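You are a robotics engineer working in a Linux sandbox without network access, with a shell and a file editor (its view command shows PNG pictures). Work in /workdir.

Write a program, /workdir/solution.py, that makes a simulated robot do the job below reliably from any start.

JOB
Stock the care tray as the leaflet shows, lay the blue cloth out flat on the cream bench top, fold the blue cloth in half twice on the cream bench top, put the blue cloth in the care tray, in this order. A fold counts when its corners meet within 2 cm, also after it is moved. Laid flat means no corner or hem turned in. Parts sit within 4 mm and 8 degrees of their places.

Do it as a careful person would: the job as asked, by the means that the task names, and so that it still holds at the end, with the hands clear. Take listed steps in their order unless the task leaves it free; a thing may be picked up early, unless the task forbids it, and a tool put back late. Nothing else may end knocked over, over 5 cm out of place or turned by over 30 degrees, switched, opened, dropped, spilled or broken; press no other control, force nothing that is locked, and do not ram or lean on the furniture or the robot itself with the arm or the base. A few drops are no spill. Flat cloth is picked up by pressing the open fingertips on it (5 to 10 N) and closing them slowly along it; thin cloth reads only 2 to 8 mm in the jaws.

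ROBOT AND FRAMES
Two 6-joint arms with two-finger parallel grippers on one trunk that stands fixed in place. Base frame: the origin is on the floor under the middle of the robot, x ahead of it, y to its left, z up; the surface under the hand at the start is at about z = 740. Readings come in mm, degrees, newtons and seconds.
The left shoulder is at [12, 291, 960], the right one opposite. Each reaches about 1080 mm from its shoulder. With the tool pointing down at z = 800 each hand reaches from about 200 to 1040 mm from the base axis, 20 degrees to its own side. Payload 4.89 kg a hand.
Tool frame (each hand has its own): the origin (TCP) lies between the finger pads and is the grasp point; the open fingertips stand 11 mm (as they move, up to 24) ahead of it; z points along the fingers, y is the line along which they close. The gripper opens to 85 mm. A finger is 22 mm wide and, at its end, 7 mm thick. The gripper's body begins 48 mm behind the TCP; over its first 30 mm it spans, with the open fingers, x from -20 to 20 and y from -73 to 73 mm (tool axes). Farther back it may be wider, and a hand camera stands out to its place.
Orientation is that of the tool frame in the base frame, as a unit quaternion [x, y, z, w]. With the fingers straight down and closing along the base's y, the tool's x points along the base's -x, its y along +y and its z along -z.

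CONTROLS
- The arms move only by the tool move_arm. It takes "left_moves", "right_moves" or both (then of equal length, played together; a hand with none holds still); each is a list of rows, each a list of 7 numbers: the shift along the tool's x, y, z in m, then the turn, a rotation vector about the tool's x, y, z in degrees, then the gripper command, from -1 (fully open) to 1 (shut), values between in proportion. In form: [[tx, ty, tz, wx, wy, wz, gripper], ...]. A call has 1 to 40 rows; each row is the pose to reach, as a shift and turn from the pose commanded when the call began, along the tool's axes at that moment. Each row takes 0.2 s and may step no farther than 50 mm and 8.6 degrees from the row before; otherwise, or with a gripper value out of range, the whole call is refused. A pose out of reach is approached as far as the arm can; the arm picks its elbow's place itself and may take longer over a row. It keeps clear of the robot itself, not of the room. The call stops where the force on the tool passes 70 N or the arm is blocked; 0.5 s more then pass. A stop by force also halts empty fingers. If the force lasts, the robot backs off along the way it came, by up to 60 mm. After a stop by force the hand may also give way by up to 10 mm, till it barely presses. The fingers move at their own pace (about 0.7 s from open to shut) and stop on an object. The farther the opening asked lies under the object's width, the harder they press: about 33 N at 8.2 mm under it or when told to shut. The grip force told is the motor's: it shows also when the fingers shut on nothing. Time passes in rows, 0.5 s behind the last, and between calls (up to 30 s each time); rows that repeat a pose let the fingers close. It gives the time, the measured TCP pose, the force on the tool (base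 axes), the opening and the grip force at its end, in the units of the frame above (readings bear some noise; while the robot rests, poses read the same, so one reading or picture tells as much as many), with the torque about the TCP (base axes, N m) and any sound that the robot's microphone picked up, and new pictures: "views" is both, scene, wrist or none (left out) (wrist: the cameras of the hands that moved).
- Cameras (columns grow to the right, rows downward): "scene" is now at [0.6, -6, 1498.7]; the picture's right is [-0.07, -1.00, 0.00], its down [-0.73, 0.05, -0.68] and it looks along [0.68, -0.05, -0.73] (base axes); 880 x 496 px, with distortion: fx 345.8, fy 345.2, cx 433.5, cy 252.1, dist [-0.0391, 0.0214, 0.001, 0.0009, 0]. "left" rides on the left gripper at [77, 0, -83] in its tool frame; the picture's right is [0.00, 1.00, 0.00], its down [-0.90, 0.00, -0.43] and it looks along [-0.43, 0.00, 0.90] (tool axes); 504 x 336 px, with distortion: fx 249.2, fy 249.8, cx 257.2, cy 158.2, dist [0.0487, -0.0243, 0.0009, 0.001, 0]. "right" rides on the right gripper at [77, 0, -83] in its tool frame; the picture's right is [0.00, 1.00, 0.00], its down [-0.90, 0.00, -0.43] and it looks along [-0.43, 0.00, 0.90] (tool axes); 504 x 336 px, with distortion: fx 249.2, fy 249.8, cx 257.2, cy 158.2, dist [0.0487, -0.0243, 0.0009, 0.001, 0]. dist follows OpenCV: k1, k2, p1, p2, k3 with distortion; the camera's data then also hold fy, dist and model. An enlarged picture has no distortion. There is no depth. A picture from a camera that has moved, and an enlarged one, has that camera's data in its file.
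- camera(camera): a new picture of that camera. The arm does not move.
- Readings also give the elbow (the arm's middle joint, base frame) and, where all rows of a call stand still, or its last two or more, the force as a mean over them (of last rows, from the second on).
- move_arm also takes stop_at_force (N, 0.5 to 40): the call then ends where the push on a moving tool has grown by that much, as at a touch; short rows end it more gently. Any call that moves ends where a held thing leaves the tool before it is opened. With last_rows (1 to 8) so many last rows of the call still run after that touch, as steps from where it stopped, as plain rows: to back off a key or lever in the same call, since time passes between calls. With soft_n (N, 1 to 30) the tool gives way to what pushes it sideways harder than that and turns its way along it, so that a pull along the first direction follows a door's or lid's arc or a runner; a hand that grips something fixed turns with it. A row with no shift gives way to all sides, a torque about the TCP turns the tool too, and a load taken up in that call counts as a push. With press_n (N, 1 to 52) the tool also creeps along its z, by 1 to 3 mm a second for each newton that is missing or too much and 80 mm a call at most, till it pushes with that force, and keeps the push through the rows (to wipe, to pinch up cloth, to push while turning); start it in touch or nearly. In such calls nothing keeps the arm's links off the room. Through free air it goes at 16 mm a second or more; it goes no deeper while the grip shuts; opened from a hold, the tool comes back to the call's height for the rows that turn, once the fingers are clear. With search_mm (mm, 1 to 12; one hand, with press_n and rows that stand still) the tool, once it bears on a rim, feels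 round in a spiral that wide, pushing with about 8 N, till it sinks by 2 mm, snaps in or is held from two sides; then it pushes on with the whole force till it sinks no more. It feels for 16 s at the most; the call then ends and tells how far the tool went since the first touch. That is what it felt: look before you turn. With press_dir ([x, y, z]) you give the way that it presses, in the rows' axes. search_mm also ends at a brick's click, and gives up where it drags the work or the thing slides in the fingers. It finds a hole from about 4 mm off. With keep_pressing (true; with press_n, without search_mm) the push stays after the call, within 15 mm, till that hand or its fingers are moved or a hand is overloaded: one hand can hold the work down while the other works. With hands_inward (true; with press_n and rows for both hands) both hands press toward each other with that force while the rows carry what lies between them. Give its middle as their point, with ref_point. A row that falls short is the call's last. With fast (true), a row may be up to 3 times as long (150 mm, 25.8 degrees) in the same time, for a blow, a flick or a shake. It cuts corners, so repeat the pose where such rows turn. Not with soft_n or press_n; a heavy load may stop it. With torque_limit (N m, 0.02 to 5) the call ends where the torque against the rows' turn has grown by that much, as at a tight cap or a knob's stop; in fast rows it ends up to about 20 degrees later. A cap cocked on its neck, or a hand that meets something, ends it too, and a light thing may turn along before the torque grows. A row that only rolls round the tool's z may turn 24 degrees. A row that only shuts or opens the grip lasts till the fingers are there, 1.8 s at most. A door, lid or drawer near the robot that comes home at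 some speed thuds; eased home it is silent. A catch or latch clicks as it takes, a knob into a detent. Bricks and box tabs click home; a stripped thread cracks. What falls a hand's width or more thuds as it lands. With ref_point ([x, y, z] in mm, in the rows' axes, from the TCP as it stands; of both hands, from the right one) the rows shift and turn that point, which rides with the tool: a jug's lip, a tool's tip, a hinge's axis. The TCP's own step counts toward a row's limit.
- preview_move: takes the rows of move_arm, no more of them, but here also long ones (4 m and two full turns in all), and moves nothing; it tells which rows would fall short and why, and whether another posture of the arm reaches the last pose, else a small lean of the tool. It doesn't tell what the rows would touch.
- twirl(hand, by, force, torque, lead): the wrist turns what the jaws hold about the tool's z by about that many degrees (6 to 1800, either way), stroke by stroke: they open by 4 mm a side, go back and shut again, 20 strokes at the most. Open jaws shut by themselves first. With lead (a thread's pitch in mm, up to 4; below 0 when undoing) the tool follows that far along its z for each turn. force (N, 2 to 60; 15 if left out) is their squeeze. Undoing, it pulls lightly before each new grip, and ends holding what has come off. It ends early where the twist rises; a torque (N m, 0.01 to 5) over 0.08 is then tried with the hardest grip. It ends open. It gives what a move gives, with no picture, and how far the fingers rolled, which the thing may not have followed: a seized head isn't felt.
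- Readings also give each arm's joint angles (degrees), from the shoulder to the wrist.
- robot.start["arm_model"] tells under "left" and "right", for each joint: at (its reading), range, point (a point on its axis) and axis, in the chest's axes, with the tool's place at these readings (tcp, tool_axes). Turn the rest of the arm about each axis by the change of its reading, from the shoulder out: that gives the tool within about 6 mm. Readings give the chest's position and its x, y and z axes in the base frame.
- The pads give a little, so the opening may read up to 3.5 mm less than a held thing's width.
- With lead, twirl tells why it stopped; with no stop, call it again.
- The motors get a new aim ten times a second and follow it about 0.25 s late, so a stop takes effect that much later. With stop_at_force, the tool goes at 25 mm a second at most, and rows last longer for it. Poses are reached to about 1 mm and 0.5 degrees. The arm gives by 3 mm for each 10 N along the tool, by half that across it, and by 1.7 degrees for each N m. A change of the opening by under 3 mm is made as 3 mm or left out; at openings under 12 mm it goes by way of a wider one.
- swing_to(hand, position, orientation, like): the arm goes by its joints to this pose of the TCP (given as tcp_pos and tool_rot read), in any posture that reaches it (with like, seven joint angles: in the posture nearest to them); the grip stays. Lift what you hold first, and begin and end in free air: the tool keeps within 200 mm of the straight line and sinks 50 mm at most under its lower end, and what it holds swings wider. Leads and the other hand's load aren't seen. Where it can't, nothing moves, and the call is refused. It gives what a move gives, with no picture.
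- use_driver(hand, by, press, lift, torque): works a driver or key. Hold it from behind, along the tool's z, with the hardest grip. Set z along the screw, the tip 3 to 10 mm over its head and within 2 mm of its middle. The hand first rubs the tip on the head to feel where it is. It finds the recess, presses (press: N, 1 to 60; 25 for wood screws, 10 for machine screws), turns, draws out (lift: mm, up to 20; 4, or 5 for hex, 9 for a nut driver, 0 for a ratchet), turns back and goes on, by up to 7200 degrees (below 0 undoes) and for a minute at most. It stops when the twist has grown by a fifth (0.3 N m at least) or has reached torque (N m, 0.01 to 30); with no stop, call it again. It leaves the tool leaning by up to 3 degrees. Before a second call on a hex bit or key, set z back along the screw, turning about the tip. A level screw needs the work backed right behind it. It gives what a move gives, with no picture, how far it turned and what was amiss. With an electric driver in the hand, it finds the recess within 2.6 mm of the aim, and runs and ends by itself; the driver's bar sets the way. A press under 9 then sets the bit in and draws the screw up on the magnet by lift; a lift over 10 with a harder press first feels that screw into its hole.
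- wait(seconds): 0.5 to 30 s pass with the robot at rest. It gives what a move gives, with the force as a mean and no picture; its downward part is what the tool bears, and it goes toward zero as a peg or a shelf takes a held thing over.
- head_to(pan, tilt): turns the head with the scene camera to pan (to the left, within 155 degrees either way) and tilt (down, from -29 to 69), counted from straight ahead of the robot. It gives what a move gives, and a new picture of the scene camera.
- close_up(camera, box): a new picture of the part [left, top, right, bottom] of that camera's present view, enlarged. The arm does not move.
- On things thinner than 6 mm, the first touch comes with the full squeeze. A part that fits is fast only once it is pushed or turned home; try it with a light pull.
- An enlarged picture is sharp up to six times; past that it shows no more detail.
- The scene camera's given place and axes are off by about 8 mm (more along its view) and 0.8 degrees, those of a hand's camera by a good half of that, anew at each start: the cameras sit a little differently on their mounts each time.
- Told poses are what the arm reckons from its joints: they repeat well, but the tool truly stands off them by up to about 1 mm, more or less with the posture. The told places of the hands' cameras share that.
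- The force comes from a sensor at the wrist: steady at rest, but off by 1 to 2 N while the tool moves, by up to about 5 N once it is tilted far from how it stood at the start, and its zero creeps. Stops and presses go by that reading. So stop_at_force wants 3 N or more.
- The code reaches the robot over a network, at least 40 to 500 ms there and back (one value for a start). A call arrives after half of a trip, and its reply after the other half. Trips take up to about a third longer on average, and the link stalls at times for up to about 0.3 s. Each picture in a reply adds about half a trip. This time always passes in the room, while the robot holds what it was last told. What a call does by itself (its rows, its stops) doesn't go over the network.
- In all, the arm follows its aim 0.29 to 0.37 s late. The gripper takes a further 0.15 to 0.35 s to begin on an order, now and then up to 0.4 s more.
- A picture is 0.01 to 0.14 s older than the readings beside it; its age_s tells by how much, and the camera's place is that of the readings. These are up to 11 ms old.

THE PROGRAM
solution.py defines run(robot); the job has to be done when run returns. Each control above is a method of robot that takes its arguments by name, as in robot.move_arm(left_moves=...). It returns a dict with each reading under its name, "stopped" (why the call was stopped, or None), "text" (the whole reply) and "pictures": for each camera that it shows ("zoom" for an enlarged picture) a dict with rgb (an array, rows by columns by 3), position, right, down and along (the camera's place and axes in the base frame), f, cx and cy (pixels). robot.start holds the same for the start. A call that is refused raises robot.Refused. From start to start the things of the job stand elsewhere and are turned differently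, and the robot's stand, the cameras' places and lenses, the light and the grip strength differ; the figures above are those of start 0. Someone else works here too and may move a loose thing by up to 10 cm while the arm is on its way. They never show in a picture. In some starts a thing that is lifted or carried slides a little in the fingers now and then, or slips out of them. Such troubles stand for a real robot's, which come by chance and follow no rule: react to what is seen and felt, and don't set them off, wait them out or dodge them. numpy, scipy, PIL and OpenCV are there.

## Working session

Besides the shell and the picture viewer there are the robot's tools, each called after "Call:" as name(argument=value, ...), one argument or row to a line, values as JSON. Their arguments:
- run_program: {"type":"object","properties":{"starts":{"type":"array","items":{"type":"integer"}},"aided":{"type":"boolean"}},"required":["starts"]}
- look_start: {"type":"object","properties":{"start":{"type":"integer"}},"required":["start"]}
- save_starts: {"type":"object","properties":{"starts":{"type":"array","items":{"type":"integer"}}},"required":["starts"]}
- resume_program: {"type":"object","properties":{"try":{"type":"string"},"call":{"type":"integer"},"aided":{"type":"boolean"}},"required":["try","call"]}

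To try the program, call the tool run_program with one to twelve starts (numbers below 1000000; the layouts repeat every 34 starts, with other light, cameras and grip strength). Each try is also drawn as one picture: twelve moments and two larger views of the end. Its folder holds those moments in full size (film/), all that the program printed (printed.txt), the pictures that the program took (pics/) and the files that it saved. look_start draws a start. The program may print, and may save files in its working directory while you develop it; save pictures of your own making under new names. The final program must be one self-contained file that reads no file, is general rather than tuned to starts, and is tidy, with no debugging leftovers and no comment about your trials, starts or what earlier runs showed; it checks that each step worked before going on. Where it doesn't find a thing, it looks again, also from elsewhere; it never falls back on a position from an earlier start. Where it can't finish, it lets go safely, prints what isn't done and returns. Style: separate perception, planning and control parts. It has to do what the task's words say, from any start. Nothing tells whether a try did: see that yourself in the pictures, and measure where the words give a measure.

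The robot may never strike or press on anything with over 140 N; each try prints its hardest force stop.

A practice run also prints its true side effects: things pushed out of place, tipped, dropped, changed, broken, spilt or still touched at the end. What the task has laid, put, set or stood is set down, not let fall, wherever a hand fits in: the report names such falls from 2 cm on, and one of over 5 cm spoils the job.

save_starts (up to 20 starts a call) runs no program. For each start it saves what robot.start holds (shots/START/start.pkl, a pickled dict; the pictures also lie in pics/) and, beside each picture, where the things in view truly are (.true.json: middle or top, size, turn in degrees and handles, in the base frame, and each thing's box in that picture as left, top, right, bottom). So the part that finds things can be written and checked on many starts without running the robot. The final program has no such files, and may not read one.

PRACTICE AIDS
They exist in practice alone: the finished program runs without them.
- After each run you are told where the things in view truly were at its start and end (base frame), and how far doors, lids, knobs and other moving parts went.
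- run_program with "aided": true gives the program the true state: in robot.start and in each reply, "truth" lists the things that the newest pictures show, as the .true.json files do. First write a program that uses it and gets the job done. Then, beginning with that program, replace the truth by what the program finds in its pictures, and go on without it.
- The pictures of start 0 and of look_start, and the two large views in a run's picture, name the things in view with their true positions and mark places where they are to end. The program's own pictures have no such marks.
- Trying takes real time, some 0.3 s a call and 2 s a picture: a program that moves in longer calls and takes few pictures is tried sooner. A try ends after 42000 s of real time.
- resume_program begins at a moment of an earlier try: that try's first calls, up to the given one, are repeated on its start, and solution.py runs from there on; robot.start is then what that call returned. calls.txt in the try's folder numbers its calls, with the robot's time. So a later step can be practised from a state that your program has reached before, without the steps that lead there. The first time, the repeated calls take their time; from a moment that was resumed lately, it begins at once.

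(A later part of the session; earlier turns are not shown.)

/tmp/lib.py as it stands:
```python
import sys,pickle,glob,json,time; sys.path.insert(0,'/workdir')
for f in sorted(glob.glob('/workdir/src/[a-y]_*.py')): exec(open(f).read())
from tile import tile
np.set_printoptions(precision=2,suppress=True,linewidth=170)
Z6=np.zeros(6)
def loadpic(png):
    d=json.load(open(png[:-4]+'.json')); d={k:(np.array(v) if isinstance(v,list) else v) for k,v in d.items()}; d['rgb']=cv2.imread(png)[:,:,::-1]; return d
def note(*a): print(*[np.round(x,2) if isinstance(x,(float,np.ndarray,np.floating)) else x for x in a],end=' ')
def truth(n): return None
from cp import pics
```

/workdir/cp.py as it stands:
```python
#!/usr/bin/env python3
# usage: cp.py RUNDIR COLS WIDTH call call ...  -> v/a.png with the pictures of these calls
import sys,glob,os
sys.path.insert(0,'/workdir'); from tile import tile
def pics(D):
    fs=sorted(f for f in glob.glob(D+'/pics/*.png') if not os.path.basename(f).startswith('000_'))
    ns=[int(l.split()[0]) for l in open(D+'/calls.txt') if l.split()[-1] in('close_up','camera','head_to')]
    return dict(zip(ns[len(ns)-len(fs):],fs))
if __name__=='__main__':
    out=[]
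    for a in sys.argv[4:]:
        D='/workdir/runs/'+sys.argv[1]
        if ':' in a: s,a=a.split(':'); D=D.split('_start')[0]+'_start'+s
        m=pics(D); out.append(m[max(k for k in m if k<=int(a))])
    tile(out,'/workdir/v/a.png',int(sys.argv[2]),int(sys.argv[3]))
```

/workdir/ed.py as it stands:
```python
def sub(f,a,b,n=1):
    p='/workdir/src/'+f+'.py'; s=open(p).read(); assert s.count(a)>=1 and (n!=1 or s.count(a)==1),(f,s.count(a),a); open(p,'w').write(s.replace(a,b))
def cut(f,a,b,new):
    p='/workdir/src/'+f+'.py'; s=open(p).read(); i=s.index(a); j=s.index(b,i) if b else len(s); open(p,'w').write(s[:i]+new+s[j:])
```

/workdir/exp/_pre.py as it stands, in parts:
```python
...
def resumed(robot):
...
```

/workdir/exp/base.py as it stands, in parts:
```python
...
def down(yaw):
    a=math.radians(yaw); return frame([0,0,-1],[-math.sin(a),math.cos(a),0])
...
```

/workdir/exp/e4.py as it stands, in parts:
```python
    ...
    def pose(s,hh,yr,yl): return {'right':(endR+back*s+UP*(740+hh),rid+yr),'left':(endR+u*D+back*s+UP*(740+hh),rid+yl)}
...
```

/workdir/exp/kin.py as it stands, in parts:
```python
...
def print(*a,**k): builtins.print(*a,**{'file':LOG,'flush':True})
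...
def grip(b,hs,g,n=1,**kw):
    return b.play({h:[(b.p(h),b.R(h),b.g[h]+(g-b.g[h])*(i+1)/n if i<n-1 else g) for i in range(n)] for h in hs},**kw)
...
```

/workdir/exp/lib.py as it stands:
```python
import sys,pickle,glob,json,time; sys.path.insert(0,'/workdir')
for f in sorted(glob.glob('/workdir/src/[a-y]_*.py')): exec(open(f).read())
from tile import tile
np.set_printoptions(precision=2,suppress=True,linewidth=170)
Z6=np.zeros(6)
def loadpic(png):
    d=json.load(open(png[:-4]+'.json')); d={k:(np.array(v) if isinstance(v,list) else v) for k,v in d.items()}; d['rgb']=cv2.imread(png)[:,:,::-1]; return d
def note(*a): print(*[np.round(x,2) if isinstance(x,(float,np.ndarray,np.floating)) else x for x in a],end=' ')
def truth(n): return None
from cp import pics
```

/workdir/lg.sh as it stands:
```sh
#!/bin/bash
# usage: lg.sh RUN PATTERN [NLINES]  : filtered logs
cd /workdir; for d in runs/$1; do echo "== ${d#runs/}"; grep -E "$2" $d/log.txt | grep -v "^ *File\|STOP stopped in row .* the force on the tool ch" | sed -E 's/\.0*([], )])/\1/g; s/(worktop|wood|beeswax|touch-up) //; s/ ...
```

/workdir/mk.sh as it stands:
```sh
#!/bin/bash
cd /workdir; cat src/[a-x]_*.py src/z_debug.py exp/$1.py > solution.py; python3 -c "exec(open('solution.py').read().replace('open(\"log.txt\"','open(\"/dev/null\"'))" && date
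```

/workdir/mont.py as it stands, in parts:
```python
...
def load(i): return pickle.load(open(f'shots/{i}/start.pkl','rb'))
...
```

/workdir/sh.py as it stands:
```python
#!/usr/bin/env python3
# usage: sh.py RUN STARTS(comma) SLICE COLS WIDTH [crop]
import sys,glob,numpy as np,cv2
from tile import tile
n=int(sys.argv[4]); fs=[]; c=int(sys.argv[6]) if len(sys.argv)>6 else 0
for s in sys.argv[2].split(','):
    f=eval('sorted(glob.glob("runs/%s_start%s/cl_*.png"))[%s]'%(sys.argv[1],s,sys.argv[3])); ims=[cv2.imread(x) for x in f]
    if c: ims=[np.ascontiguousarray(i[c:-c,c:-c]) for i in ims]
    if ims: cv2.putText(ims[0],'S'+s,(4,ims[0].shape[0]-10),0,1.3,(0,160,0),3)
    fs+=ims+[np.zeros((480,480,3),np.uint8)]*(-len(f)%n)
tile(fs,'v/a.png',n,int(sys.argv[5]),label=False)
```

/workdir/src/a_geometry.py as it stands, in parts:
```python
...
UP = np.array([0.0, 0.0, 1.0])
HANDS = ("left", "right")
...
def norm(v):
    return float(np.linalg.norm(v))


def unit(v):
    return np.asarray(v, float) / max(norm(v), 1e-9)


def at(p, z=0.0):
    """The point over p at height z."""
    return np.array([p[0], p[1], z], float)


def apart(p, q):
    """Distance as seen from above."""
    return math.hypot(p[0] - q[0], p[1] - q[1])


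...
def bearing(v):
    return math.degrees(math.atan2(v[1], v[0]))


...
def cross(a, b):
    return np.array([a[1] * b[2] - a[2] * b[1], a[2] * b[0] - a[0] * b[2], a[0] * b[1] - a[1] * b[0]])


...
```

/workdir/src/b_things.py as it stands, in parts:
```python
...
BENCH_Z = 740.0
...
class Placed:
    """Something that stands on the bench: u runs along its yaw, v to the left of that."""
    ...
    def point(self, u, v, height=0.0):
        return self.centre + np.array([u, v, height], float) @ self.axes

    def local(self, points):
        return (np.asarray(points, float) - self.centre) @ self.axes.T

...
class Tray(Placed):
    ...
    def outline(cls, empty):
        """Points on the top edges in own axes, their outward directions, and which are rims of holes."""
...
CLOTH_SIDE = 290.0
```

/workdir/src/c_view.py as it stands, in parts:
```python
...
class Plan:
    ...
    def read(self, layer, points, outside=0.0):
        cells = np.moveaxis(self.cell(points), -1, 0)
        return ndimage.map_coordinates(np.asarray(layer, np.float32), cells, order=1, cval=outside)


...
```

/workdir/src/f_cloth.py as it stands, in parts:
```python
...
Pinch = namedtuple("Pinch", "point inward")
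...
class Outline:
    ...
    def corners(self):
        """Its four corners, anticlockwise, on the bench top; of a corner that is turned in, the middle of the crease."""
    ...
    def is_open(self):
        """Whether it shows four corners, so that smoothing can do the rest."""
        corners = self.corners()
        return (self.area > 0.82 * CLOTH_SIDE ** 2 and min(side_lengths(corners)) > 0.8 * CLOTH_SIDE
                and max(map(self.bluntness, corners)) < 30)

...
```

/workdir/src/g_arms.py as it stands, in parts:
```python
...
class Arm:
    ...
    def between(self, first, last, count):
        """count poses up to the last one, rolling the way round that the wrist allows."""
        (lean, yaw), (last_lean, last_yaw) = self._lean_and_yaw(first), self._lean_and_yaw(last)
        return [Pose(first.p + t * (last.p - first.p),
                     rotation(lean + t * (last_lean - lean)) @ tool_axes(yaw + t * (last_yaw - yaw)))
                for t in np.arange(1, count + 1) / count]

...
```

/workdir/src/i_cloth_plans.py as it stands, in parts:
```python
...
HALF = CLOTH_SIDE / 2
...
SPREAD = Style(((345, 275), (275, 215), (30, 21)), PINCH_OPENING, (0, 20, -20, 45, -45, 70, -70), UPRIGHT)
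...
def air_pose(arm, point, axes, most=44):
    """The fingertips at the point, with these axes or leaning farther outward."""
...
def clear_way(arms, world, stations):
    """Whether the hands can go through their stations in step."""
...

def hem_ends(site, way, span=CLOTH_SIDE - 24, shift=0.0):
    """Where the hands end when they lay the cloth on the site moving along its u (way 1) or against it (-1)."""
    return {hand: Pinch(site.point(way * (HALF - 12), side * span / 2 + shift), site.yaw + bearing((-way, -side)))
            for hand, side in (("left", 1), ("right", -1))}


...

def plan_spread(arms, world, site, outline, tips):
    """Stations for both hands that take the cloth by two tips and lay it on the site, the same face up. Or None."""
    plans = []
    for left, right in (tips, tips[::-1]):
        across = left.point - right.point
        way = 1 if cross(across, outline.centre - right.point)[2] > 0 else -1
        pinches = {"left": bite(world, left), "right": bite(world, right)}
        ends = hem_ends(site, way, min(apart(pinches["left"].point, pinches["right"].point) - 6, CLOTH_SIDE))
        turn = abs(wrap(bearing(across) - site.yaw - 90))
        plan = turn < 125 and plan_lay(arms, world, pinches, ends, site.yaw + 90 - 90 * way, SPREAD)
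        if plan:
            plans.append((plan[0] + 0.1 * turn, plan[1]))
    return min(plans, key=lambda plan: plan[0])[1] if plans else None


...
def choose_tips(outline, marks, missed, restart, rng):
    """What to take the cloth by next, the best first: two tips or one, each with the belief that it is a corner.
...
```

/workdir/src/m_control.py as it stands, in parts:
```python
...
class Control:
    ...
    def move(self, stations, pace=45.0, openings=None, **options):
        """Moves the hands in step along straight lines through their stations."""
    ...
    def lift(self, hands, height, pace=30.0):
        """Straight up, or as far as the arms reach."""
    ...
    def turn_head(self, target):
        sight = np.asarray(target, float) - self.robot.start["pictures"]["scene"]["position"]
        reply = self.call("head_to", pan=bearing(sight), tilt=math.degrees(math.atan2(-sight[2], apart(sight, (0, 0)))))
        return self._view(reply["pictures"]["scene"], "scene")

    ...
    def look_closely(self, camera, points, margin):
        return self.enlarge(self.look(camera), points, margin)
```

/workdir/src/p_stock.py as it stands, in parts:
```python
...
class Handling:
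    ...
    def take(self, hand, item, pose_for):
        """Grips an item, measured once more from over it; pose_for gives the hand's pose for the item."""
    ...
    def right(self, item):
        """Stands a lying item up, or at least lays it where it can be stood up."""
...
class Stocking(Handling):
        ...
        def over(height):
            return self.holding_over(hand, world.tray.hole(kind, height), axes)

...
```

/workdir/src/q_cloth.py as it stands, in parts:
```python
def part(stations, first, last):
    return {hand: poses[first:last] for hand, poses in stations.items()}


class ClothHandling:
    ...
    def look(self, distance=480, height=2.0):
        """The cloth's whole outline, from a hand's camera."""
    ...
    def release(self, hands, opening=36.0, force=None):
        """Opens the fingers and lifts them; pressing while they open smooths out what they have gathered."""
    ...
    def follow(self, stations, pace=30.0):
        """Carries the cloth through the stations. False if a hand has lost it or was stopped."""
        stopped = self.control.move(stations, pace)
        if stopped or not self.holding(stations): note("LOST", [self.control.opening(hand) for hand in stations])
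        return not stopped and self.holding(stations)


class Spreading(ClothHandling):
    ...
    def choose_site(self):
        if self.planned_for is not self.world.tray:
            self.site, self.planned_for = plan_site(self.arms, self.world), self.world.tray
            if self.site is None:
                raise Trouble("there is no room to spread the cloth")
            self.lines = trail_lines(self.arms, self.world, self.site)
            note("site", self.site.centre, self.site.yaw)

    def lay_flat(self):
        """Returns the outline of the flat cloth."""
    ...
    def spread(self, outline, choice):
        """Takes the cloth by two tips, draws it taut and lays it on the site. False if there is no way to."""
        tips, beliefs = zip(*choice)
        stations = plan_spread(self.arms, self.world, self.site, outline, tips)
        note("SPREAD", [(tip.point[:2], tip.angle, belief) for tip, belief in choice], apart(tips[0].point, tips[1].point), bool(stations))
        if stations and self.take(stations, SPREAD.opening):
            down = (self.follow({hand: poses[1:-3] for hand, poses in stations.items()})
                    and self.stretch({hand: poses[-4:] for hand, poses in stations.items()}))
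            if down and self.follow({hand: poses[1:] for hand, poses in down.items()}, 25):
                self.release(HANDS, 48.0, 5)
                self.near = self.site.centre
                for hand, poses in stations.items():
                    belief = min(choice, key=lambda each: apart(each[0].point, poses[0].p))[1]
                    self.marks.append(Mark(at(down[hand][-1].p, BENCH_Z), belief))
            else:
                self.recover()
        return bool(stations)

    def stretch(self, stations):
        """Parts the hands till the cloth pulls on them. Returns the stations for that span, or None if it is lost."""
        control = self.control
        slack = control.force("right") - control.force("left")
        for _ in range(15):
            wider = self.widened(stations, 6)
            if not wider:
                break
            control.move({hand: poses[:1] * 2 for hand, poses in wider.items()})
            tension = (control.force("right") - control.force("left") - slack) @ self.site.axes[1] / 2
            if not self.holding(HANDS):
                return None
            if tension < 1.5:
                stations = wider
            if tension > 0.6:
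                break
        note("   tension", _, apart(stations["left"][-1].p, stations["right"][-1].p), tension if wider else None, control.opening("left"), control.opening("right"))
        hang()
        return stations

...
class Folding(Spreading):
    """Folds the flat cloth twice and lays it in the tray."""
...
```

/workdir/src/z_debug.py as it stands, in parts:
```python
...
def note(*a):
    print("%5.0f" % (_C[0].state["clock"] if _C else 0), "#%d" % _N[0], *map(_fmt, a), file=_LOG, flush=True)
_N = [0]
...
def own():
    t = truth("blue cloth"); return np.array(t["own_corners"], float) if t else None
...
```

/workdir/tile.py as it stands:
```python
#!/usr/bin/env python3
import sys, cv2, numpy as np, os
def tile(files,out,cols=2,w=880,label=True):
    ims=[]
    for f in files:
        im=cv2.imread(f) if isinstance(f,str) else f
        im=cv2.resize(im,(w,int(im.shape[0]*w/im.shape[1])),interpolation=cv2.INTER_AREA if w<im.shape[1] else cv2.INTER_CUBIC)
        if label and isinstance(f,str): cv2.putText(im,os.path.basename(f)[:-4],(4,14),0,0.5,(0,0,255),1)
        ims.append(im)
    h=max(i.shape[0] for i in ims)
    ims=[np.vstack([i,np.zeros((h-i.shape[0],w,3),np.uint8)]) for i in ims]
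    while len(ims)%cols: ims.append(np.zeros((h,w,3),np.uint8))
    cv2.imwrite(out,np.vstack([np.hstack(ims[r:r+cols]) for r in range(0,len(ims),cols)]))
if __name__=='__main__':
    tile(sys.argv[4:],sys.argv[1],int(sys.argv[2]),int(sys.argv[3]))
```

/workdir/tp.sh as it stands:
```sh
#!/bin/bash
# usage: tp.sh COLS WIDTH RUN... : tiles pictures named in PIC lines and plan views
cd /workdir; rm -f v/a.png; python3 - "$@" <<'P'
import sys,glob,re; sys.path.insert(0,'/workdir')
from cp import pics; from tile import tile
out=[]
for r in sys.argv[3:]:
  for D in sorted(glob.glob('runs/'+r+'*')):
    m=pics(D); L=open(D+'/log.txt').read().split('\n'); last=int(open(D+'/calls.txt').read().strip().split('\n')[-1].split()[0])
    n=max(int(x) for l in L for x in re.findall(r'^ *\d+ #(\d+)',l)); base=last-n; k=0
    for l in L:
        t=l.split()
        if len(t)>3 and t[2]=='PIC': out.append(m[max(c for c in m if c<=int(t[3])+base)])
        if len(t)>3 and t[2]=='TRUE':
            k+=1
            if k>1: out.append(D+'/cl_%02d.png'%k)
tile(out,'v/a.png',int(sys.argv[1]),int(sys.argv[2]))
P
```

View /workdir/v/a.png

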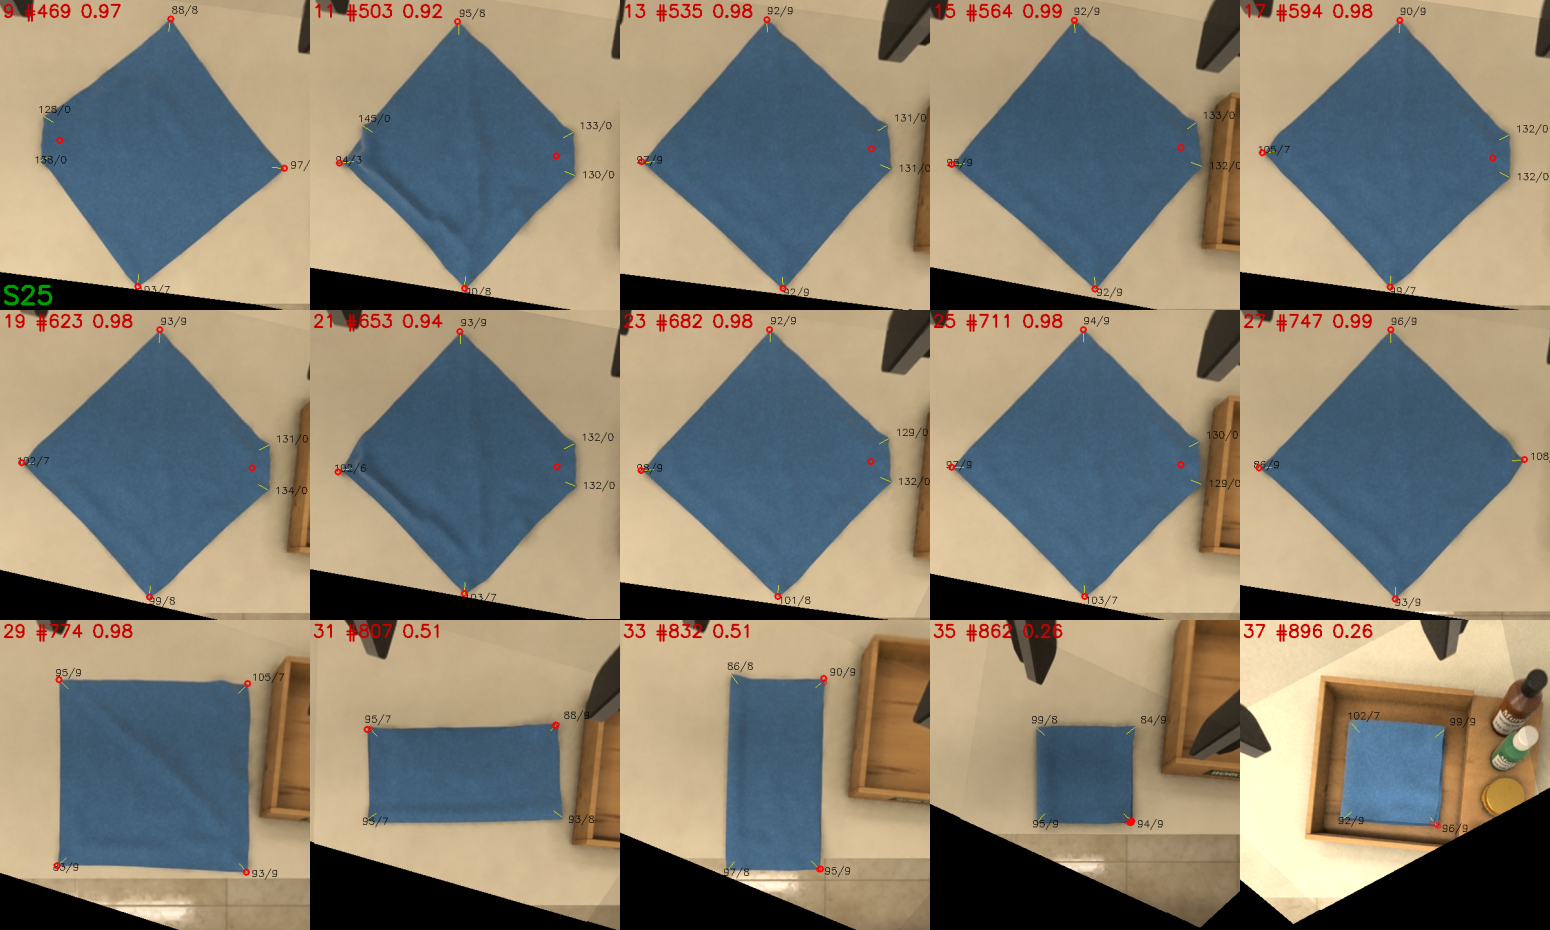

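```bash
cd /workdir && cat > exp/t_ear2.py <<'E'
exec(open('/workdir/exp/lib.py').read())
import re
for d in sorted(sum((glob.glob('runs/%s*'%r) for r in sys.argv[1:]),[])):
    F=sorted(glob.glob(d+'/cl_*.npy')); ev=[]; k=0
    if not F: continue
    for l in open(d+'/log.txt'):
        t=l.split()
        if len(t)<3: continue
        if t[2]=='FLAT': break
        if t[2]=='TRUE':
            P=np.load(F[k]); k+=1; C=np.array(eval(t[-1])); ins=[cv2.pointPolygonTest(P[:,:2].astype('f'),tuple(c[:2]),True) for c in C]
            ev.append(['look',float(t[3]),C,ins,None])
        if t[2]=='SPREAD' and t[-1]=='True':
            pts=[np.array(eval(x)) for x in re.findall(r'\(\s*(\[[^\]]*\])',l)]; ev[-1][4]=('S',[int(np.argmin(np.linalg.norm(ev[-1][2][:,:2]-p,axis=1))) for p in pts])
        if t[2]=='SMOOTH': ev[-1][4]=('m',[int(t[4].strip('(')),int(t[5].strip(')'))])
        if t[2]=='COMB': ev[-1][4]=('c',[int(t[3])])
    out=[]
    for a,b in zip(ev,ev[1:]):
        if a[1]>0.85 and a[4]:
            for i in range(4):
                if a[3][i]>6 and (a[4][0]!='m' or i in a[4][1] or b[3][i]<3): out.append('%s%s%d:%.0f%s>%.0f%s'%(a[4][0],'H' if i in a[4][1] else 't',i,a[3][i],'^' if a[2][i,2]>745 else '',b[3][i],'^' if b[2][i,2]>745 else ''))
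    if out: print(d[5:],' '.join(out))
E
python3 exp/t_ear2.py 03 04 056 059
```

```text
Traceback (most recent call last):
  File "/workdir/exp/t_ear2.py", line 15, in <module>
    if t[2]=='SMOOTH': ev[-1][4]=('m',[int(t[4].strip('(')),int(t[5].strip(')'))])
                                           ~^^^
IndexError: list index out of range
```

```bash
cd /workdir && sed -i "s/if t\[2\]=='SMOOTH': ev/if t[2]=='SMOOTH' and len(t)>5 and t[4][0]=='(': ev/" exp/t_ear2.py; python3 exp/t_ear2.py 03 04 056 059;  W=170 ./lg.sh 059_start25 'SPREAD|tension' 1000 | cut -c1-150
```

```text
046_start7 St3:10^>8^ St3:8^>55
046_start9 SH1:13>12 St1:12>-3
056_start15 mH3:7^>5^
056_start16 mH3:9>10 mH1:17>18 mt3:10>-4 St1:17>17 mH3:6>4 mH1:12>12 mH1:12>13 St1:13>13 mH1:13>15 mH1:15>18 St1:13>12 mH1:12>11
056_start19 SH0:25>-2
056_start22 mH3:32>33 mH3:32>35 St3:35>34 mH3:34>17 mt3:17>-2
056_start23 mH0:7^>1^
059_start17 mH1:8>8 SH1:7>8 St1:8>-1
059_start25 mt1:23>2 mH3:23>27 mH3:27>27 St3:27>27 St3:27>26 mH3:25>27 mH3:27>28 St3:28>27 mH3:26>28 St3:27>27 mH3:26>28 mH3:28>29 St3:29>-4
== 059_start25
405 #352 SPREAD (([795.1,397.2] 96.9 0.92) ([600.3,288.6] 102.7 0.63)) 223 False
436 #363 SPREAD (([590.8,104.9] 51.2 0.95) ([659.6,380.4] 95.1 0.72)) 284 True
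457 #370    tension 0 252.9 0.71 1.60 2.30
475 #380 SPREAD (([746.6,136.9] 108.7 0.68) ([948,343.7] 92.7 0.84)) 288.7 True
500 #389    tension 2 274.5 0.99 2.30 1.20
630 #469 SPREAD (([558.5,355] 103.2 0.79) ([740.1,131.1] 97.1 0.85)) 288.3 True
654 #476    tension 0 264 0.64 2 2.00
672 #486 SPREAD (([560.2,296.8] 95 0.85) ([744.2,80.9] 88.5 0.93)) 283.7 True
695 #493    tension 0 251.3 2.79 2.30 2.00
820 #564 SPREAD (([562.6,219.1] 92.3 0.96) ([753.1,438.2] 95.8 0.95)) 290.3 True
842 #571    tension 0 260.7 2.54 2 2.30
963 #639 SPREAD (([962.3,253.4] 93.6 0.95) ([759.2,464.5] 102.2 0.95)) 292.9 False
963 #639 SPREAD (([552.9,272.6] 100.5 0.96) ([759.2,464.5] 102.2 0.95)) 281.7 True
986 #646    tension 0 253.6 2.37 2 2.30
1105 #711 SPREAD (([964.6,233.6] 94.4 0.95) ([754.8,434.7] 97.9 0.95)) 290.6 False
1105 #711 SPREAD (([754.8,434.7] 97.9 0.95) ([556.4,232] 103.4 0.79)) 283.7 True
1129 #718    tension 0 260.5 0.92 2 2.00
```

```bash
cd /workdir && cat > exp/e1.py <<'E'
def run(robot):
    try:
        control, survey = resumed(robot); f = Folding(control, survey); o = f.look(); f.choose_site()
        C = own(); tips = [min(o.tips, key=lambda t: apart(t.point, p)) for p in ((562, 219), (753, 438))]
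        st = plan_spread(f.arms, f.world, f.site, o, tips)
        f.take(st, SPREAD.opening); f.follow(part(st, 1, -3)); down = f.stretch(part(st, -4, None))
        def log(tag):
            control.look("scene"); C = own(); control.look_closely("scene", C[3] + UP * 20, 70)
            note("PIC", _N[0], tag, f.site.local(own()).round())
        control.turn_head(f.site.centre); control.lift(HANDS, 30); log("high")
        control.move(part(down, 0, 1)); log("hang")
        for leg in (0, 1):
            ps = {h: f.arms[h].between(down[h][leg], down[h][leg + 1], 3) for h in HANDS}
            for k in range(3): control.move(part(ps, k, k + 1), 25); log("leg%d %d" % (leg, k))
    except Exception:
        note(traceback.format_exc())
E
./res.sh e1 059_start25
```

```text
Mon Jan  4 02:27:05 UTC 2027
```

Call:
resume_program(
  try="059_start25",
  call=564,
  aided=true,
)

```text
start 25: the program ran to its end; ended at 872 s after 47 calls; force stops 0; side effects: care cloth is still touched; picture: runs/060_start25/film.png
truly, at the start (base frame, mm): care tray middle [720.0, -110.0, 760.0], turned -96.0 degrees; worktop oil bottle middle [812.0, -433.0, 793.0], turned 65.0 degrees; wood soap bottle middle [628.0, -344.0, 789.0], turned -40.0 degrees; beeswax jar middle [700.0, -380.0, 766.0], turned 13.0 degrees; touch-up stick middle [955.0, -417.0, 775.0], turned -41.0 degrees; touch-up pen middle [875.0, -9.0, 776.0], turned -100.0 degrees; blue cloth middle [812.0, 202.0, 759.0], its own corners [[804.0, 322.0, 743.0], [825.0, 218.0, 741.0], [907.0, 103.0, 741.0], [772.0, 250.0, 758.0]], 21% lying open; cream bench top top [930.0, 50.0, 740.0], turned -90.0 degrees; care tray top [725.0, -64.0, 746.0], turned -96.0 degrees
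truly, at the end (base frame, mm): care tray middle [720.0, -110.0, 760.0], turned -96.0 degrees; worktop oil bottle middle [788.0, -221.0, 799.0], turned -95.0 degrees; wood soap bottle middle [735.0, -217.0, 795.0], turned -92.0 degrees; beeswax jar middle [679.0, -211.0, 772.0], turned -97.0 degrees; touch-up stick middle [626.0, -180.0, 781.0], turned -60.0 degrees; blue cloth middle [791.0, 278.0, 745.0], its own corners [[593.0, 272.0, 770.0], [791.0, 471.0, 771.0], [997.0, 283.0, 741.0], [793.0, 82.0, 741.0]], 89% lying open; cream bench top top [930.0, 50.0, 740.0], turned -90.0 degrees; care tray top [725.0, -64.0, 746.0], turned -96.0 degrees
```

```bash
cd /workdir; W=170 ./lg.sh 060_start25 '.'; ./tp.sh 4 390 060; cat src/h_grasps.py
```

```text
== 060_start25
829 #7 TRUE 0.99 [[561,220,744],[754,442,741],[977,252,741],[780,87,742]]
829 #7 FACT 1.01 0.99 sides [270,275,288,290] skew 30.9 blunt [1,25,-1,2]
829 #7 site [772,290,740] -45.2
848 #12 pinched ((2.30 3.90) (2 21.7)) ((left 2.30 3.50 0) (right 2 22 0))
854 #14    tension 0 260.2 3.54 2.30 2.00
856 #19 PIC 19 high [[205,-143,314],[202,137,309],[212,132,35],[233,-139,71]]
858 #23 PIC 23 hang [[206,-138,284],[200,138,288],[206,145,15],[228,-126,40]]
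860 #27 PIC 27 leg0 0 [[182,-138,264],[178,139,267],[204,145,1],[225,-121,25]]
862 #31 PIC 31 leg0 1 [[158,-138,243],[154,139,246],[206,147,1],[226,-121,4]]
864 #35 PIC 35 leg0 2 [[134,-137,224],[131,141,226],[207,150,2],[230,-122,0]]
866 #39 PIC 39 leg1 0 [[52,-140,159],[49,140,161],[208,153,2],[232,-126,1]]
869 #43 PIC 43 leg1 1 [[-31,-140,94],[-32,141,95],[211,155,2],[218,-128,1]]
871 #47 PIC 47 leg1 2 [[-113,-140,30],[-115,141,31],[163,155,1],[163,-132,1]]


Grasp = namedtuple("Grasp", "cost hand yaw pitch seat_yaw")


def open_for(kind):
    return 2 * kind.radius + 16


def grasp_pose(kind, foot, yaw, pitch, lift=0.0):
    return Pose(foot + UP * (kind.hold + lift + 0.2 * pitch), tool_axes(yaw, pitch))


def grasp_room(arm, world, kind, foot, yaw, pitch):
    """Clearance for coming down on an upright item; negative if the arm cannot."""
    poses = [grasp_pose(kind, foot, yaw, pitch, lift) for lift in (0, 35, kind.height - kind.hold + 50)]
    if min(arm.slack(pose) for pose in poses) < 12:
        return -1e3
    return min(world.clearance(arm.spheres(pose, open_for(kind)), kind) for pose in poses)


def crowding(room):
    return 3.0 * max(0.0, 16.0 - room)


def plan_grasps(arms, world, item, seat, turn=None):
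    """Ways to take an upright item to a seat, the best first; turn is the one that its label asks for."""
    kind, yaws, plans = item.kind, np.arange(-180, 180, 10), []
    for arm, pitch in itertools.product(arms.values(), (0, 10, 20, 30)):
        if len(plans) > 200 and pitch:
            continue
        takes = [(yaw, grasp_room(arm, world, kind, item.foot, yaw, pitch)) for yaw in yaws]
        seats = [(yaw, grasp_room(arm, world, kind, seat, yaw, pitch)) for yaw in yaws]
        facings = [bearing(place - arm.base) for place in (item.foot, seat)]
        for (yaw, room), (seat_yaw, seat_room) in itertools.product(takes, seats):
            if min(room, seat_room) > 2:
                cost = (crowding(room) + crowding(seat_room) + 1.5 * pitch + 0.02 * apart(seat, arm.base)
                        + 0.04 * (abs(wrap(yaw - facings[0])) + abs(wrap(seat_yaw - facings[1]))))
                if turn is not None:
                    left = wrap(turn - (seat_yaw - yaw))
                    seat_yaw, cost = (seat_yaw + left, cost) if abs(left) <= 5 else (seat_yaw, cost + 15 + 0.1 * abs(left))
                plans.append(Grasp(cost, arm.hand, float(yaw), pitch, float(seat_yaw)))
    return sorted(plans)


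def plan_stroke(arms, world, kind, turn):
    """Hand, pitch, first and last yaw for as much of a turn of a seated item as there is room for."""
    seat, best = world.tray.hole(kind, Tray.FLOOR), None
    for arm, pitch in itertools.product(arms.values(), (0, 15)):
        facing = bearing(seat - arm.base)
        yaws = facing + math.copysign(1, turn) * np.arange(-150, 151, 5)
        free = [grasp_room(arm, world, kind, seat, yaw, pitch) > 5 for yaw in yaws]
        for i in np.flatnonzero(free):
            span = min(abs(turn), 5.0 * (len(list(itertools.takewhile(bool, free[i:]))) - 1))
            last = yaws[i] + math.copysign(span, turn)
            merit = span - pitch - 0.02 * abs((yaws[i] + last) / 2 - facing)
            if span > 0 and (best is None or merit > best[0]):
                best = (merit, arm.hand, pitch, float(yaws[i]), float(last))
    return best and best[1:]


def plan_relay(arms, world, item):
    """A grasp and a place on the bench from where the item can be taken to its hole, or None."""
    seat = world.tray.hole(item.kind, Tray.FLOOR)
    for place in world.roomy_places((item.foot + seat) / 2, item.kind)[:12]:
        first = plan_grasps(arms, world, item, place)
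        if first and plan_grasps(arms, world, Item(item.kind, place, UP), seat):
            return first[0], place
    return None


def lying_grasp(item, yaw, pitch):
    """The pose that takes a lying item by its middle with the fingertips just clear of what it lies on."""
    kind, axes = item.kind, tool_axes(yaw, pitch)
    lead = fingertip_lead(2 * kind.radius)
    pad = item.foot + item.axis * 0.6 * kind.height
    height = max(kind.radius - 8 + lead * -axes[2, 2], lead * -axes[2, 2] + 11 * abs(axes[2, 0]) + 2)
    height += item.foot[2] - kind.radius
    return Pose(pad + axes[:, 2] * (height - pad[2]) / axes[2, 2], axes)


def plan_righting(arms, world, item):
    """How to take a lying item and put it down: upright if that can be, else lying so that it can be righted.

    Returns the hand, the pose to take it in and the pose to put it down in, or None."""
    kind, along = item.kind, bearing(item.axis)

    def fits(arm, pose):
        poses = [pose, Pose(pose.p + UP * 70, pose.R)]
        return all(arm.slack(each) > 8 and world.clearance(arm.spheres(each, open_for(kind)), kind) > 0 for each in poses)

    places = world.roomy_places(item.foot, kind)[:25]
    for yaw, pitch in ((along, -52), (along, -42), (along, 0), (along + 180, 0), (along, 25), (along, -25),
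                       (along + 180, 25), (along + 180, -25)):
        take = lying_grasp(item, yaw, pitch)
        foot = take.R.T @ (item.foot - take.p)
        for arm in sorted(arms.values(), key=lambda arm: apart(arm.base, item.foot)):
            for place in places if fits(arm, take) else ():
                outward = bearing(place - arm.base)
                if pitch < -40:
                    options = [(tool_axes(outward + aside, 90 + pitch), place) for aside in (0, -45, 45)]
                else:
                    place = place + UP * kind.radius + heading(outward) * kind.height / 2
                    options = [(tool_axes(yaw + outward + 180 + aside - along, pitch), place) for aside in (-50, 50)]
                for axes, place in options:
                    put = Pose(place - axes @ foot, axes)
                    if fits(arm, put):
                        return arm.hand, take, put
    return None
```

View /workdir/v/a.png

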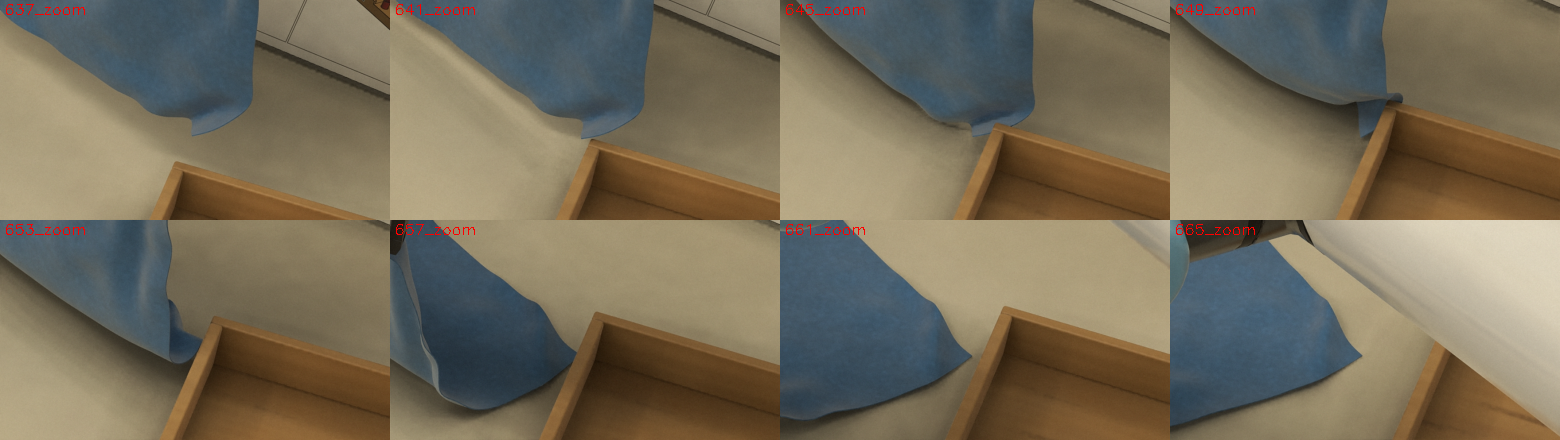

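```bash
cd /workdir && cat > exp/e1.py <<'E'
PROFILES = [(((345, 275), (275, 215), (30, 21)), 25), (((345, 275), (265, 255), (225, 215), (30, 21)), 12), (((385, 275), (285, 255), (245, 215), (30, 21)), 45)]
def run(robot):
    try:
        control, survey = resumed(robot); f = Folding(control, survey); o = f.look(); f.choose_site()
        f.site = Placed(f.site.point(0, 35), f.site.yaw)
        for profile, pace in PROFILES:
            C = own(); tips = [min(o.tips, key=lambda t: apart(t.point, p)) for p in C[:2]]; n = len(profile)
            st = plan_spread(f.arms, f.world, f.site, o, tips)
            f.take(st, SPREAD.opening); f.follow(part(st, 1, -3)); down = f.stretch(part(st, -4, None))
            back = unit(at(down["left"][0].p - down["left"][-1].p))
            ps = {h: [air_pose(f.arms[h], at(p[-1].p, BENCH_Z + z) + back * u, p[-1].R) for u, z in profile] + p[-1:] for h, p in down.items()}
            control.move(part(ps, 0, 1)); control.look("scene"); note(f.site.local(own()).round())
            control.move(part(ps, 1, None), pace); f.release(HANDS, 48.0, 5); f.near = f.site.centre; o = f.look()
            note("RESULT", profile, pace)
            if max(map(o.bluntness, o.corners())) < 15: break
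    except Exception:
        note(traceback.format_exc())
E
./res.sh e1 059_start25
```

```text
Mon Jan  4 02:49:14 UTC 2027
```

Call:
resume_program(
  try="059_start25",
  call=564,
  aided=true,
)

```text
start 25: the program ran to its end; ended at 963 s after 64 calls; force stops 0; side effects: none; picture: runs/061_start25/film.png
truly, at the start (base frame, mm): care tray middle [720.0, -110.0, 760.0], turned -96.0 degrees; worktop oil bottle middle [812.0, -433.0, 793.0], turned 65.0 degrees; wood soap bottle middle [628.0, -344.0, 789.0], turned -40.0 degrees; beeswax jar middle [700.0, -380.0, 766.0], turned 13.0 degrees; touch-up stick middle [955.0, -417.0, 775.0], turned -41.0 degrees; touch-up pen middle [875.0, -9.0, 776.0], turned -100.0 degrees; blue cloth middle [812.0, 202.0, 759.0], its own corners [[804.0, 322.0, 743.0], [825.0, 218.0, 741.0], [907.0, 103.0, 741.0], [772.0, 250.0, 758.0]], 21% lying open; cream bench top top [930.0, 50.0, 740.0], turned -90.0 degrees; care tray top [725.0, -64.0, 746.0], turned -96.0 degrees
truly, at the end (base frame, mm): care tray middle [720.0, -110.0, 760.0], turned -96.0 degrees; worktop oil bottle middle [788.0, -221.0, 799.0], turned -95.0 degrees; wood soap bottle middle [735.0, -217.0, 795.0], turned -92.0 degrees; beeswax jar middle [679.0, -211.0, 772.0], turned -97.0 degrees; touch-up stick middle [626.0, -180.0, 781.0], turned -60.0 degrees; touch-up pen middle [620.0, -231.0, 782.0], turned 138.0 degrees; blue cloth middle [790.0, 331.0, 743.0], its own corners [[590.0, 319.0, 745.0], [796.0, 512.0, 760.0], [992.0, 351.0, 741.0], [795.0, 183.0, 741.0]], 90% lying open; cream bench top top [930.0, 50.0, 740.0], turned -90.0 degrees; care tray top [725.0, -64.0, 746.0], turned -96.0 degrees
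```

```bash
cd /workdir; W=170 ./lg.sh 061_start25 '.' | grep -v "edge\|pinched"; sed -n '/^def label_votes/,$p' src/e_items.py
```

```text
== 061_start25
828 #7 TRUE 0.99 [[561,220,744],[754,442,741],[977,252,741],[780,87,742]]
828 #7 FACT 1.01 0.99 sides [272,272,289,290] skew 32 blunt [1,27,-1,3]
828 #7 site [772,290,740] -45.1
854 #14    tension 0 265.4 1.20 2 2.30
855 #16 [[211,-145,280],[200,130,286],[217,127,11],[234,-144,46]]
873 #26 TRUE 0.95 [[596,325,745],[795,525,744],[1005,334,742],[799,177,742]]
873 #26 FACT 0.97 0.95 sides [266,275,280,281] skew 30.6 blunt [-2,25,1,-4]
873 #26 RESULT ((345 275) (275 215) (30 21)) 25
897 #33    tension 0 254.9 0.81 2.30 2.30
898 #35 [[204,-148,280],[208,109,298],[207,134,34],[222,-137,52]]
920 #45 TRUE 0.93 [[589,322,745],[790,515,753],[994,338,741],[790,178,742]]
920 #45 FACT 0.95 0.93 sides [261,274,268,281] skew 33.6 blunt [-0,25,2,-2]
920 #45 RESULT ((345 275) (265 255) (225 215) (30 21)) 12
944 #52    tension 0 255.7 1.24 3.90 2.00
945 #54 [[243,-150,284],[244,106,302],[283,144,43],[283,-132,55]]
962 #64 TRUE 0.90 [[590,319,745],[796,512,760],[992,351,741],[795,183,741]]
962 #64 FACT 0.92 0.90 sides [259,276,251,287] skew 37.4 blunt [1,22,1,3]
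962 #64 RESULT ((385 275) (285 255) (245 215) (30 21)) 45
def label_votes(view, reference, item):
    """For each degree round the item: up to +1 where this view shows its label, down to -1 where its bare body."""
    kind = item.kind
    _, outward = ring(item.foot, kind.radius, 360)
    heights = np.linspace(*kind.label, 14)
    shade = shades(view.colours(item.foot + kind.radius * outward + heights[:, None, None] * UP), reference)
    white = np.exp(-0.5 * ((shade[..., 1] / 0.08) ** 2 + (shade[..., 2] / 0.14) ** 2))
    body = likeness(shade, kind.bands[0][4])
    squarely = outward @ unit(view.eye - item.foot - UP * heights.mean())
    return (np.nan_to_num(white).mean(0) - body.mean(0)) * np.clip(squarely * 4 - 0.6, 0, 1)


def label_bearing(votes):
    """The middle of the label, or None while the votes leave it open."""
    fits = ndimage.uniform_filter1d(votes, LABEL_SPAN, mode="wrap") * LABEL_SPAN
    best = int(np.argmax(fits))
    rival = fits[abs(wrap(np.arange(360) - best)) > 12].max()
    return float(best) if fits[best] > rival + 2 else None


def item_skin(view, item):
    """Colours of the item's side that faces the camera, by height and angle."""
    kind, foot, axis = item
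    toward = unit(cross(cross(axis, view.eye - foot), axis))
    heights, angles = np.arange(1.0, kind.height), np.radians(np.arange(-36, 37, 6))
    radii = np.interp(heights, [z for band in kind.bands for z in band[:2]], [r for band in kind.bands for r in band[2:4]])
    outward = np.outer(np.cos(angles), toward) + np.outer(np.sin(angles), cross(axis, toward))
    return tones(view.colours(foot + heights[:, None, None] * axis + radii[:, None, None] * outward))


def item_slide(view, item, skin):
    """How far the item has slid along its axis, away from its top, since its skin was seen."""
    slides, errors = np.arange(-10.0, 40.0), []
    for slide in slides:
        change = item_skin(view, Item(item.kind, item.foot - slide * item.axis, item.axis)) - skin
        errors.append(np.nanmean(abs(change - np.nanmedian(change))))
    return float(slides[np.nanargmin(errors)])
```

```bash
cd /workdir && python3 - <<'E'
from ed import *
sub('i_cloth_plans','''def hem_ends(site, way, span=CLOTH_SIDE - 24, shift=0.0):
    """Where the hands end when they lay the cloth on the site moving along its u (way 1) or against it (-1)."""
    return {hand: Pinch(site.point(way * (HALF - 12), side * span / 2 + shift), site.yaw + bearing((-way, -side)))
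''','''def hem_ends(site, way, span=CLOTH_SIDE - 24, face=1):
    """Where the hands end when they lay the cloth on the site moving along its u (way 1) or against it (-1)."""
    return {hand: Pinch(site.point(way * (HALF - 12), side * span / 2), site.yaw + bearing((-way * face, -side)))
''')
sub('i_cloth_plans','''def plan_spread(arms, world, site, outline, tips):
    """Stations for both hands that take the cloth by two tips and lay it on the site, the same face up. Or None."""''','''def plan_spread(arms, world, site, outline, tips, face):
    """Stations for both hands that take the cloth by two tips and lay it on the site, or None.

    face: 1 to keep the same face up, -1 to turn the cloth over."""''')
sub('i_cloth_plans','way = 1 if cross(across, outline.centre - right.point)[2] > 0 else -1','way = face if cross(across, outline.centre - right.point)[2] > 0 else -face')
sub('i_cloth_plans','pinches["right"].point) - 6, CLOTH_SIDE))','pinches["right"].point) - 6, CLOTH_SIDE), face)')
sub('q_cloth','''        stations = plan_spread(self.arms, self.world, self.site, outline, tips)
''','''        # A corner that smoothing has not brought out is tucked under; it can be got at from the other face.
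        face = -1 if outline.is_open() and max(map(outline.bluntness, outline.corners())) > 13 else 1
        stations = plan_spread(self.arms, self.world, self.site, outline, tips, face)
        if face < 0: note("FLIP")
''')
sub('f_cloth','max(map(self.bluntness, corners)) < 30','max(map(self.bluntness, corners)) < 50')
E
cat > exp/e1.py <<'E'
ROUNDS = 3
def run(robot):
    try:
        control, survey = resumed(robot); f = Folding(control, survey); o = f.look(); f.choose_site()
        any(f.spread(o, c) for c in choose_tips(o, [], [], False, f.random) if len(c) == 2)
        f.lay_flat()
    except Exception:
        note(traceback.format_exc())
E
./res.sh e1 059_start25
```

```text
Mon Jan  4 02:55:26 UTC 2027
```

Call:
resume_program(
  try="059_start25",
  call=564,
  aided=true,
)

```text
start 25: the program ran to its end; ended at 954 s after 51 calls; force stops 0; side effects: none; picture: runs/062_start25/film.png
truly, at the start (base frame, mm): care tray middle [720.0, -110.0, 760.0], turned -96.0 degrees; worktop oil bottle middle [812.0, -433.0, 793.0], turned 65.0 degrees; wood soap bottle middle [628.0, -344.0, 789.0], turned -40.0 degrees; beeswax jar middle [700.0, -380.0, 766.0], turned 13.0 degrees; touch-up stick middle [955.0, -417.0, 775.0], turned -41.0 degrees; touch-up pen middle [875.0, -9.0, 776.0], turned -100.0 degrees; blue cloth middle [812.0, 202.0, 759.0], its own corners [[804.0, 322.0, 743.0], [825.0, 218.0, 741.0], [907.0, 103.0, 741.0], [772.0, 250.0, 758.0]], 21% lying open; cream bench top top [930.0, 50.0, 740.0], turned -90.0 degrees; care tray top [725.0, -64.0, 746.0], turned -96.0 degrees
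truly, at the end (base frame, mm): care tray middle [720.0, -110.0, 760.0], turned -96.0 degrees; worktop oil bottle middle [788.0, -221.0, 799.0], turned -95.0 degrees; wood soap bottle middle [735.0, -217.0, 795.0], turned -92.0 degrees; beeswax jar middle [679.0, -211.0, 772.0], turned -97.0 degrees; touch-up stick middle [626.0, -180.0, 781.0], turned -60.0 degrees; touch-up pen middle [620.0, -231.0, 782.0], turned 138.0 degrees; blue cloth middle [677.0, 300.0, 749.0], its own corners [[758.0, 466.0, 770.0], [698.0, 256.0, 741.0], [602.0, 108.0, 756.0], [700.0, 293.0, 761.0]], 38% lying open; cream bench top top [930.0, 50.0, 740.0], turned -90.0 degrees; care tray top [725.0, -64.0, 746.0], turned -96.0 degrees
```

```bash
cd /workdir; W=130 ./lg.sh 062_start25 '.' | grep -v "edge\|pinched\|agrees";  ./sh.py 062 25 : 5 310
```

```text
== 062_start25
829 #7 TRUE 0.99 [[561,220,744],[754,442,741],[977,252,741],[780,87,742]]
829 #7 FACT 1.01 0.99 sides [269,276,289,290] skew 31.7 blunt [2,23,-1,3]
829 #7 site [772,290,740] -45.2
829 #7 FLIP
829 #7 SPREAD (([562.9,219] 92.9 0.95) ([753.9,437.9] 97.6 0.96)) 290.5 True
853 #14    tension 0 260.5 3.15 2 2.00
868 #21 TRUE 0.83 [[760,116,747],[944,310,742],[803,467,742],[650,252,763]]
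868 #21 FACT 0.85 0.83 sides [218,273,246,272] skew -28.4 blunt [26,5,-1,-0]
868 #21 SPREAD (([975.4,290.1] 96.9 0.96) ([803.1,464.4] 92.1 0.98)) 245.1 False
868 #21 SPREAD (([803.1,464.4] 92.1 0.98) ([634.4,287.1] 140.5 0.07)) 244.7 True
898 #32 TRUE 0.79 [[757,117,746],[939,320,742],[801,468,757],[665,266,753]]
898 #32 FACT 0.81 0.79 sides [217,286,234,268] skew -39.1 blunt [23,-2,0,-0]
898 #32 SPREAD (([973.6,304.5] 95.5 0.96) ([806.6,467.2] 50.4 0.85)) 233.1 False
898 #32 SPREAD (([636.9,236.8] 134.7 0.10) ([806.6,467.2] 50.4 0.85)) 286.1 True
927 #43 TRUE 0.72 [[743,131,743],[928,329,742],[797,474,757],[666,277,753]]
927 #43 TRAIL [803.1,474.3,742] 24.5 0.85 (left)
954 #51 Traceback (most recent call last):
f.lay_flat()
~~~~~~~~~~^^
raise Trouble("the cloth is not laid out flat")
<run_path>.Trouble: the cloth is not laid out flat
```

View /workdir/v/a.png

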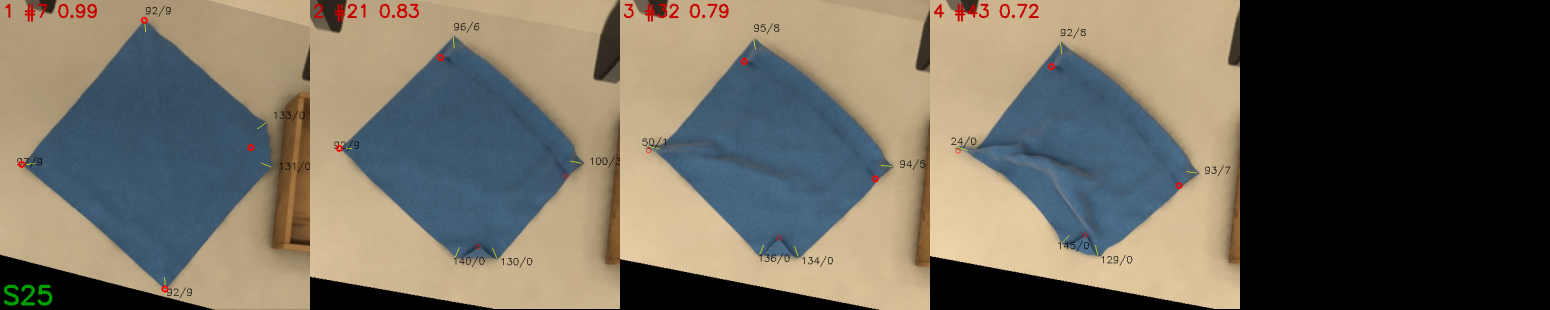

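```bash
cd /workdir && W=130 ./lg.sh 062_start25 'pinched'; grep -h pinched runs/05[69]*/log.txt | python3 -c "
import sys,re,collections
c=collections.Counter()
for l in sys.stdin:
    for o,f,le in re.findall(r'\((?:left|right) (\S+) (\S+) ([\d.]+)\)',l): c[(float(o)>0.9,round(float(le)))]+=1
print(sorted(c.items()))"
python3 - <<'E'
from ed import *
sub('i_cloth_plans','site.point(way * (HALF - 12), side * span / 2)','site.point(way * (HALF - 27 + 15 * face), side * span / 2)')
sub('q_cloth','''                self.release(HANDS, 48.0, 5)
''','''                if face > 0:
                    self.release(HANDS, 48.0, 5)
                else:
                    self.unroll(unit(at(down["left"][-1].p - down["left"][0].p)))
''')
sub('q_cloth','''    def stretch(self''','''    def unroll(self, way):
        """Lets go of a hem that is rolled up in the fingers, and brushes it down that way."""
        control = self.control
        control.grip(HANDS, 24.0)
        strokes = {hand: [air_pose(self.arms[hand], at(control.pose(hand).p + control.pose(hand).R[:, 2] * 20, BENCH_Z + 8) + way * length,
                                   control.pose(hand).R) for length in (8, 58)] for hand in HANDS}
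        if clear_way(self.arms, self.world, strokes):
            control.move(strokes, 8)
        control.lift(HANDS, 60, 20)

    def stretch(self''')
E
./res.sh e1 059_start25
```

```text
== 062_start25
848 #12 pinched ((2 26) (3.10 4.20)) ((left 2 26.6 0) (right 2.70 3 0))
886 #26 pinched ((2.30 7) (0 21)) ((left 2.30 7.50 0) (right 0 20.5 8))
916 #37 pinched ((2 26.1) (0 1.80)) ((left 2 26 0) (right 0 0 0))
938 #47 pinched ((2 26)) ((left 2 25.5 0))
[((False, 0), 8), ((True, 0), 163), ((True, 8), 6), ((True, 16), 4), ((True, 24), 6), ((True, 32), 2)]
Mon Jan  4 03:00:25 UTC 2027
```

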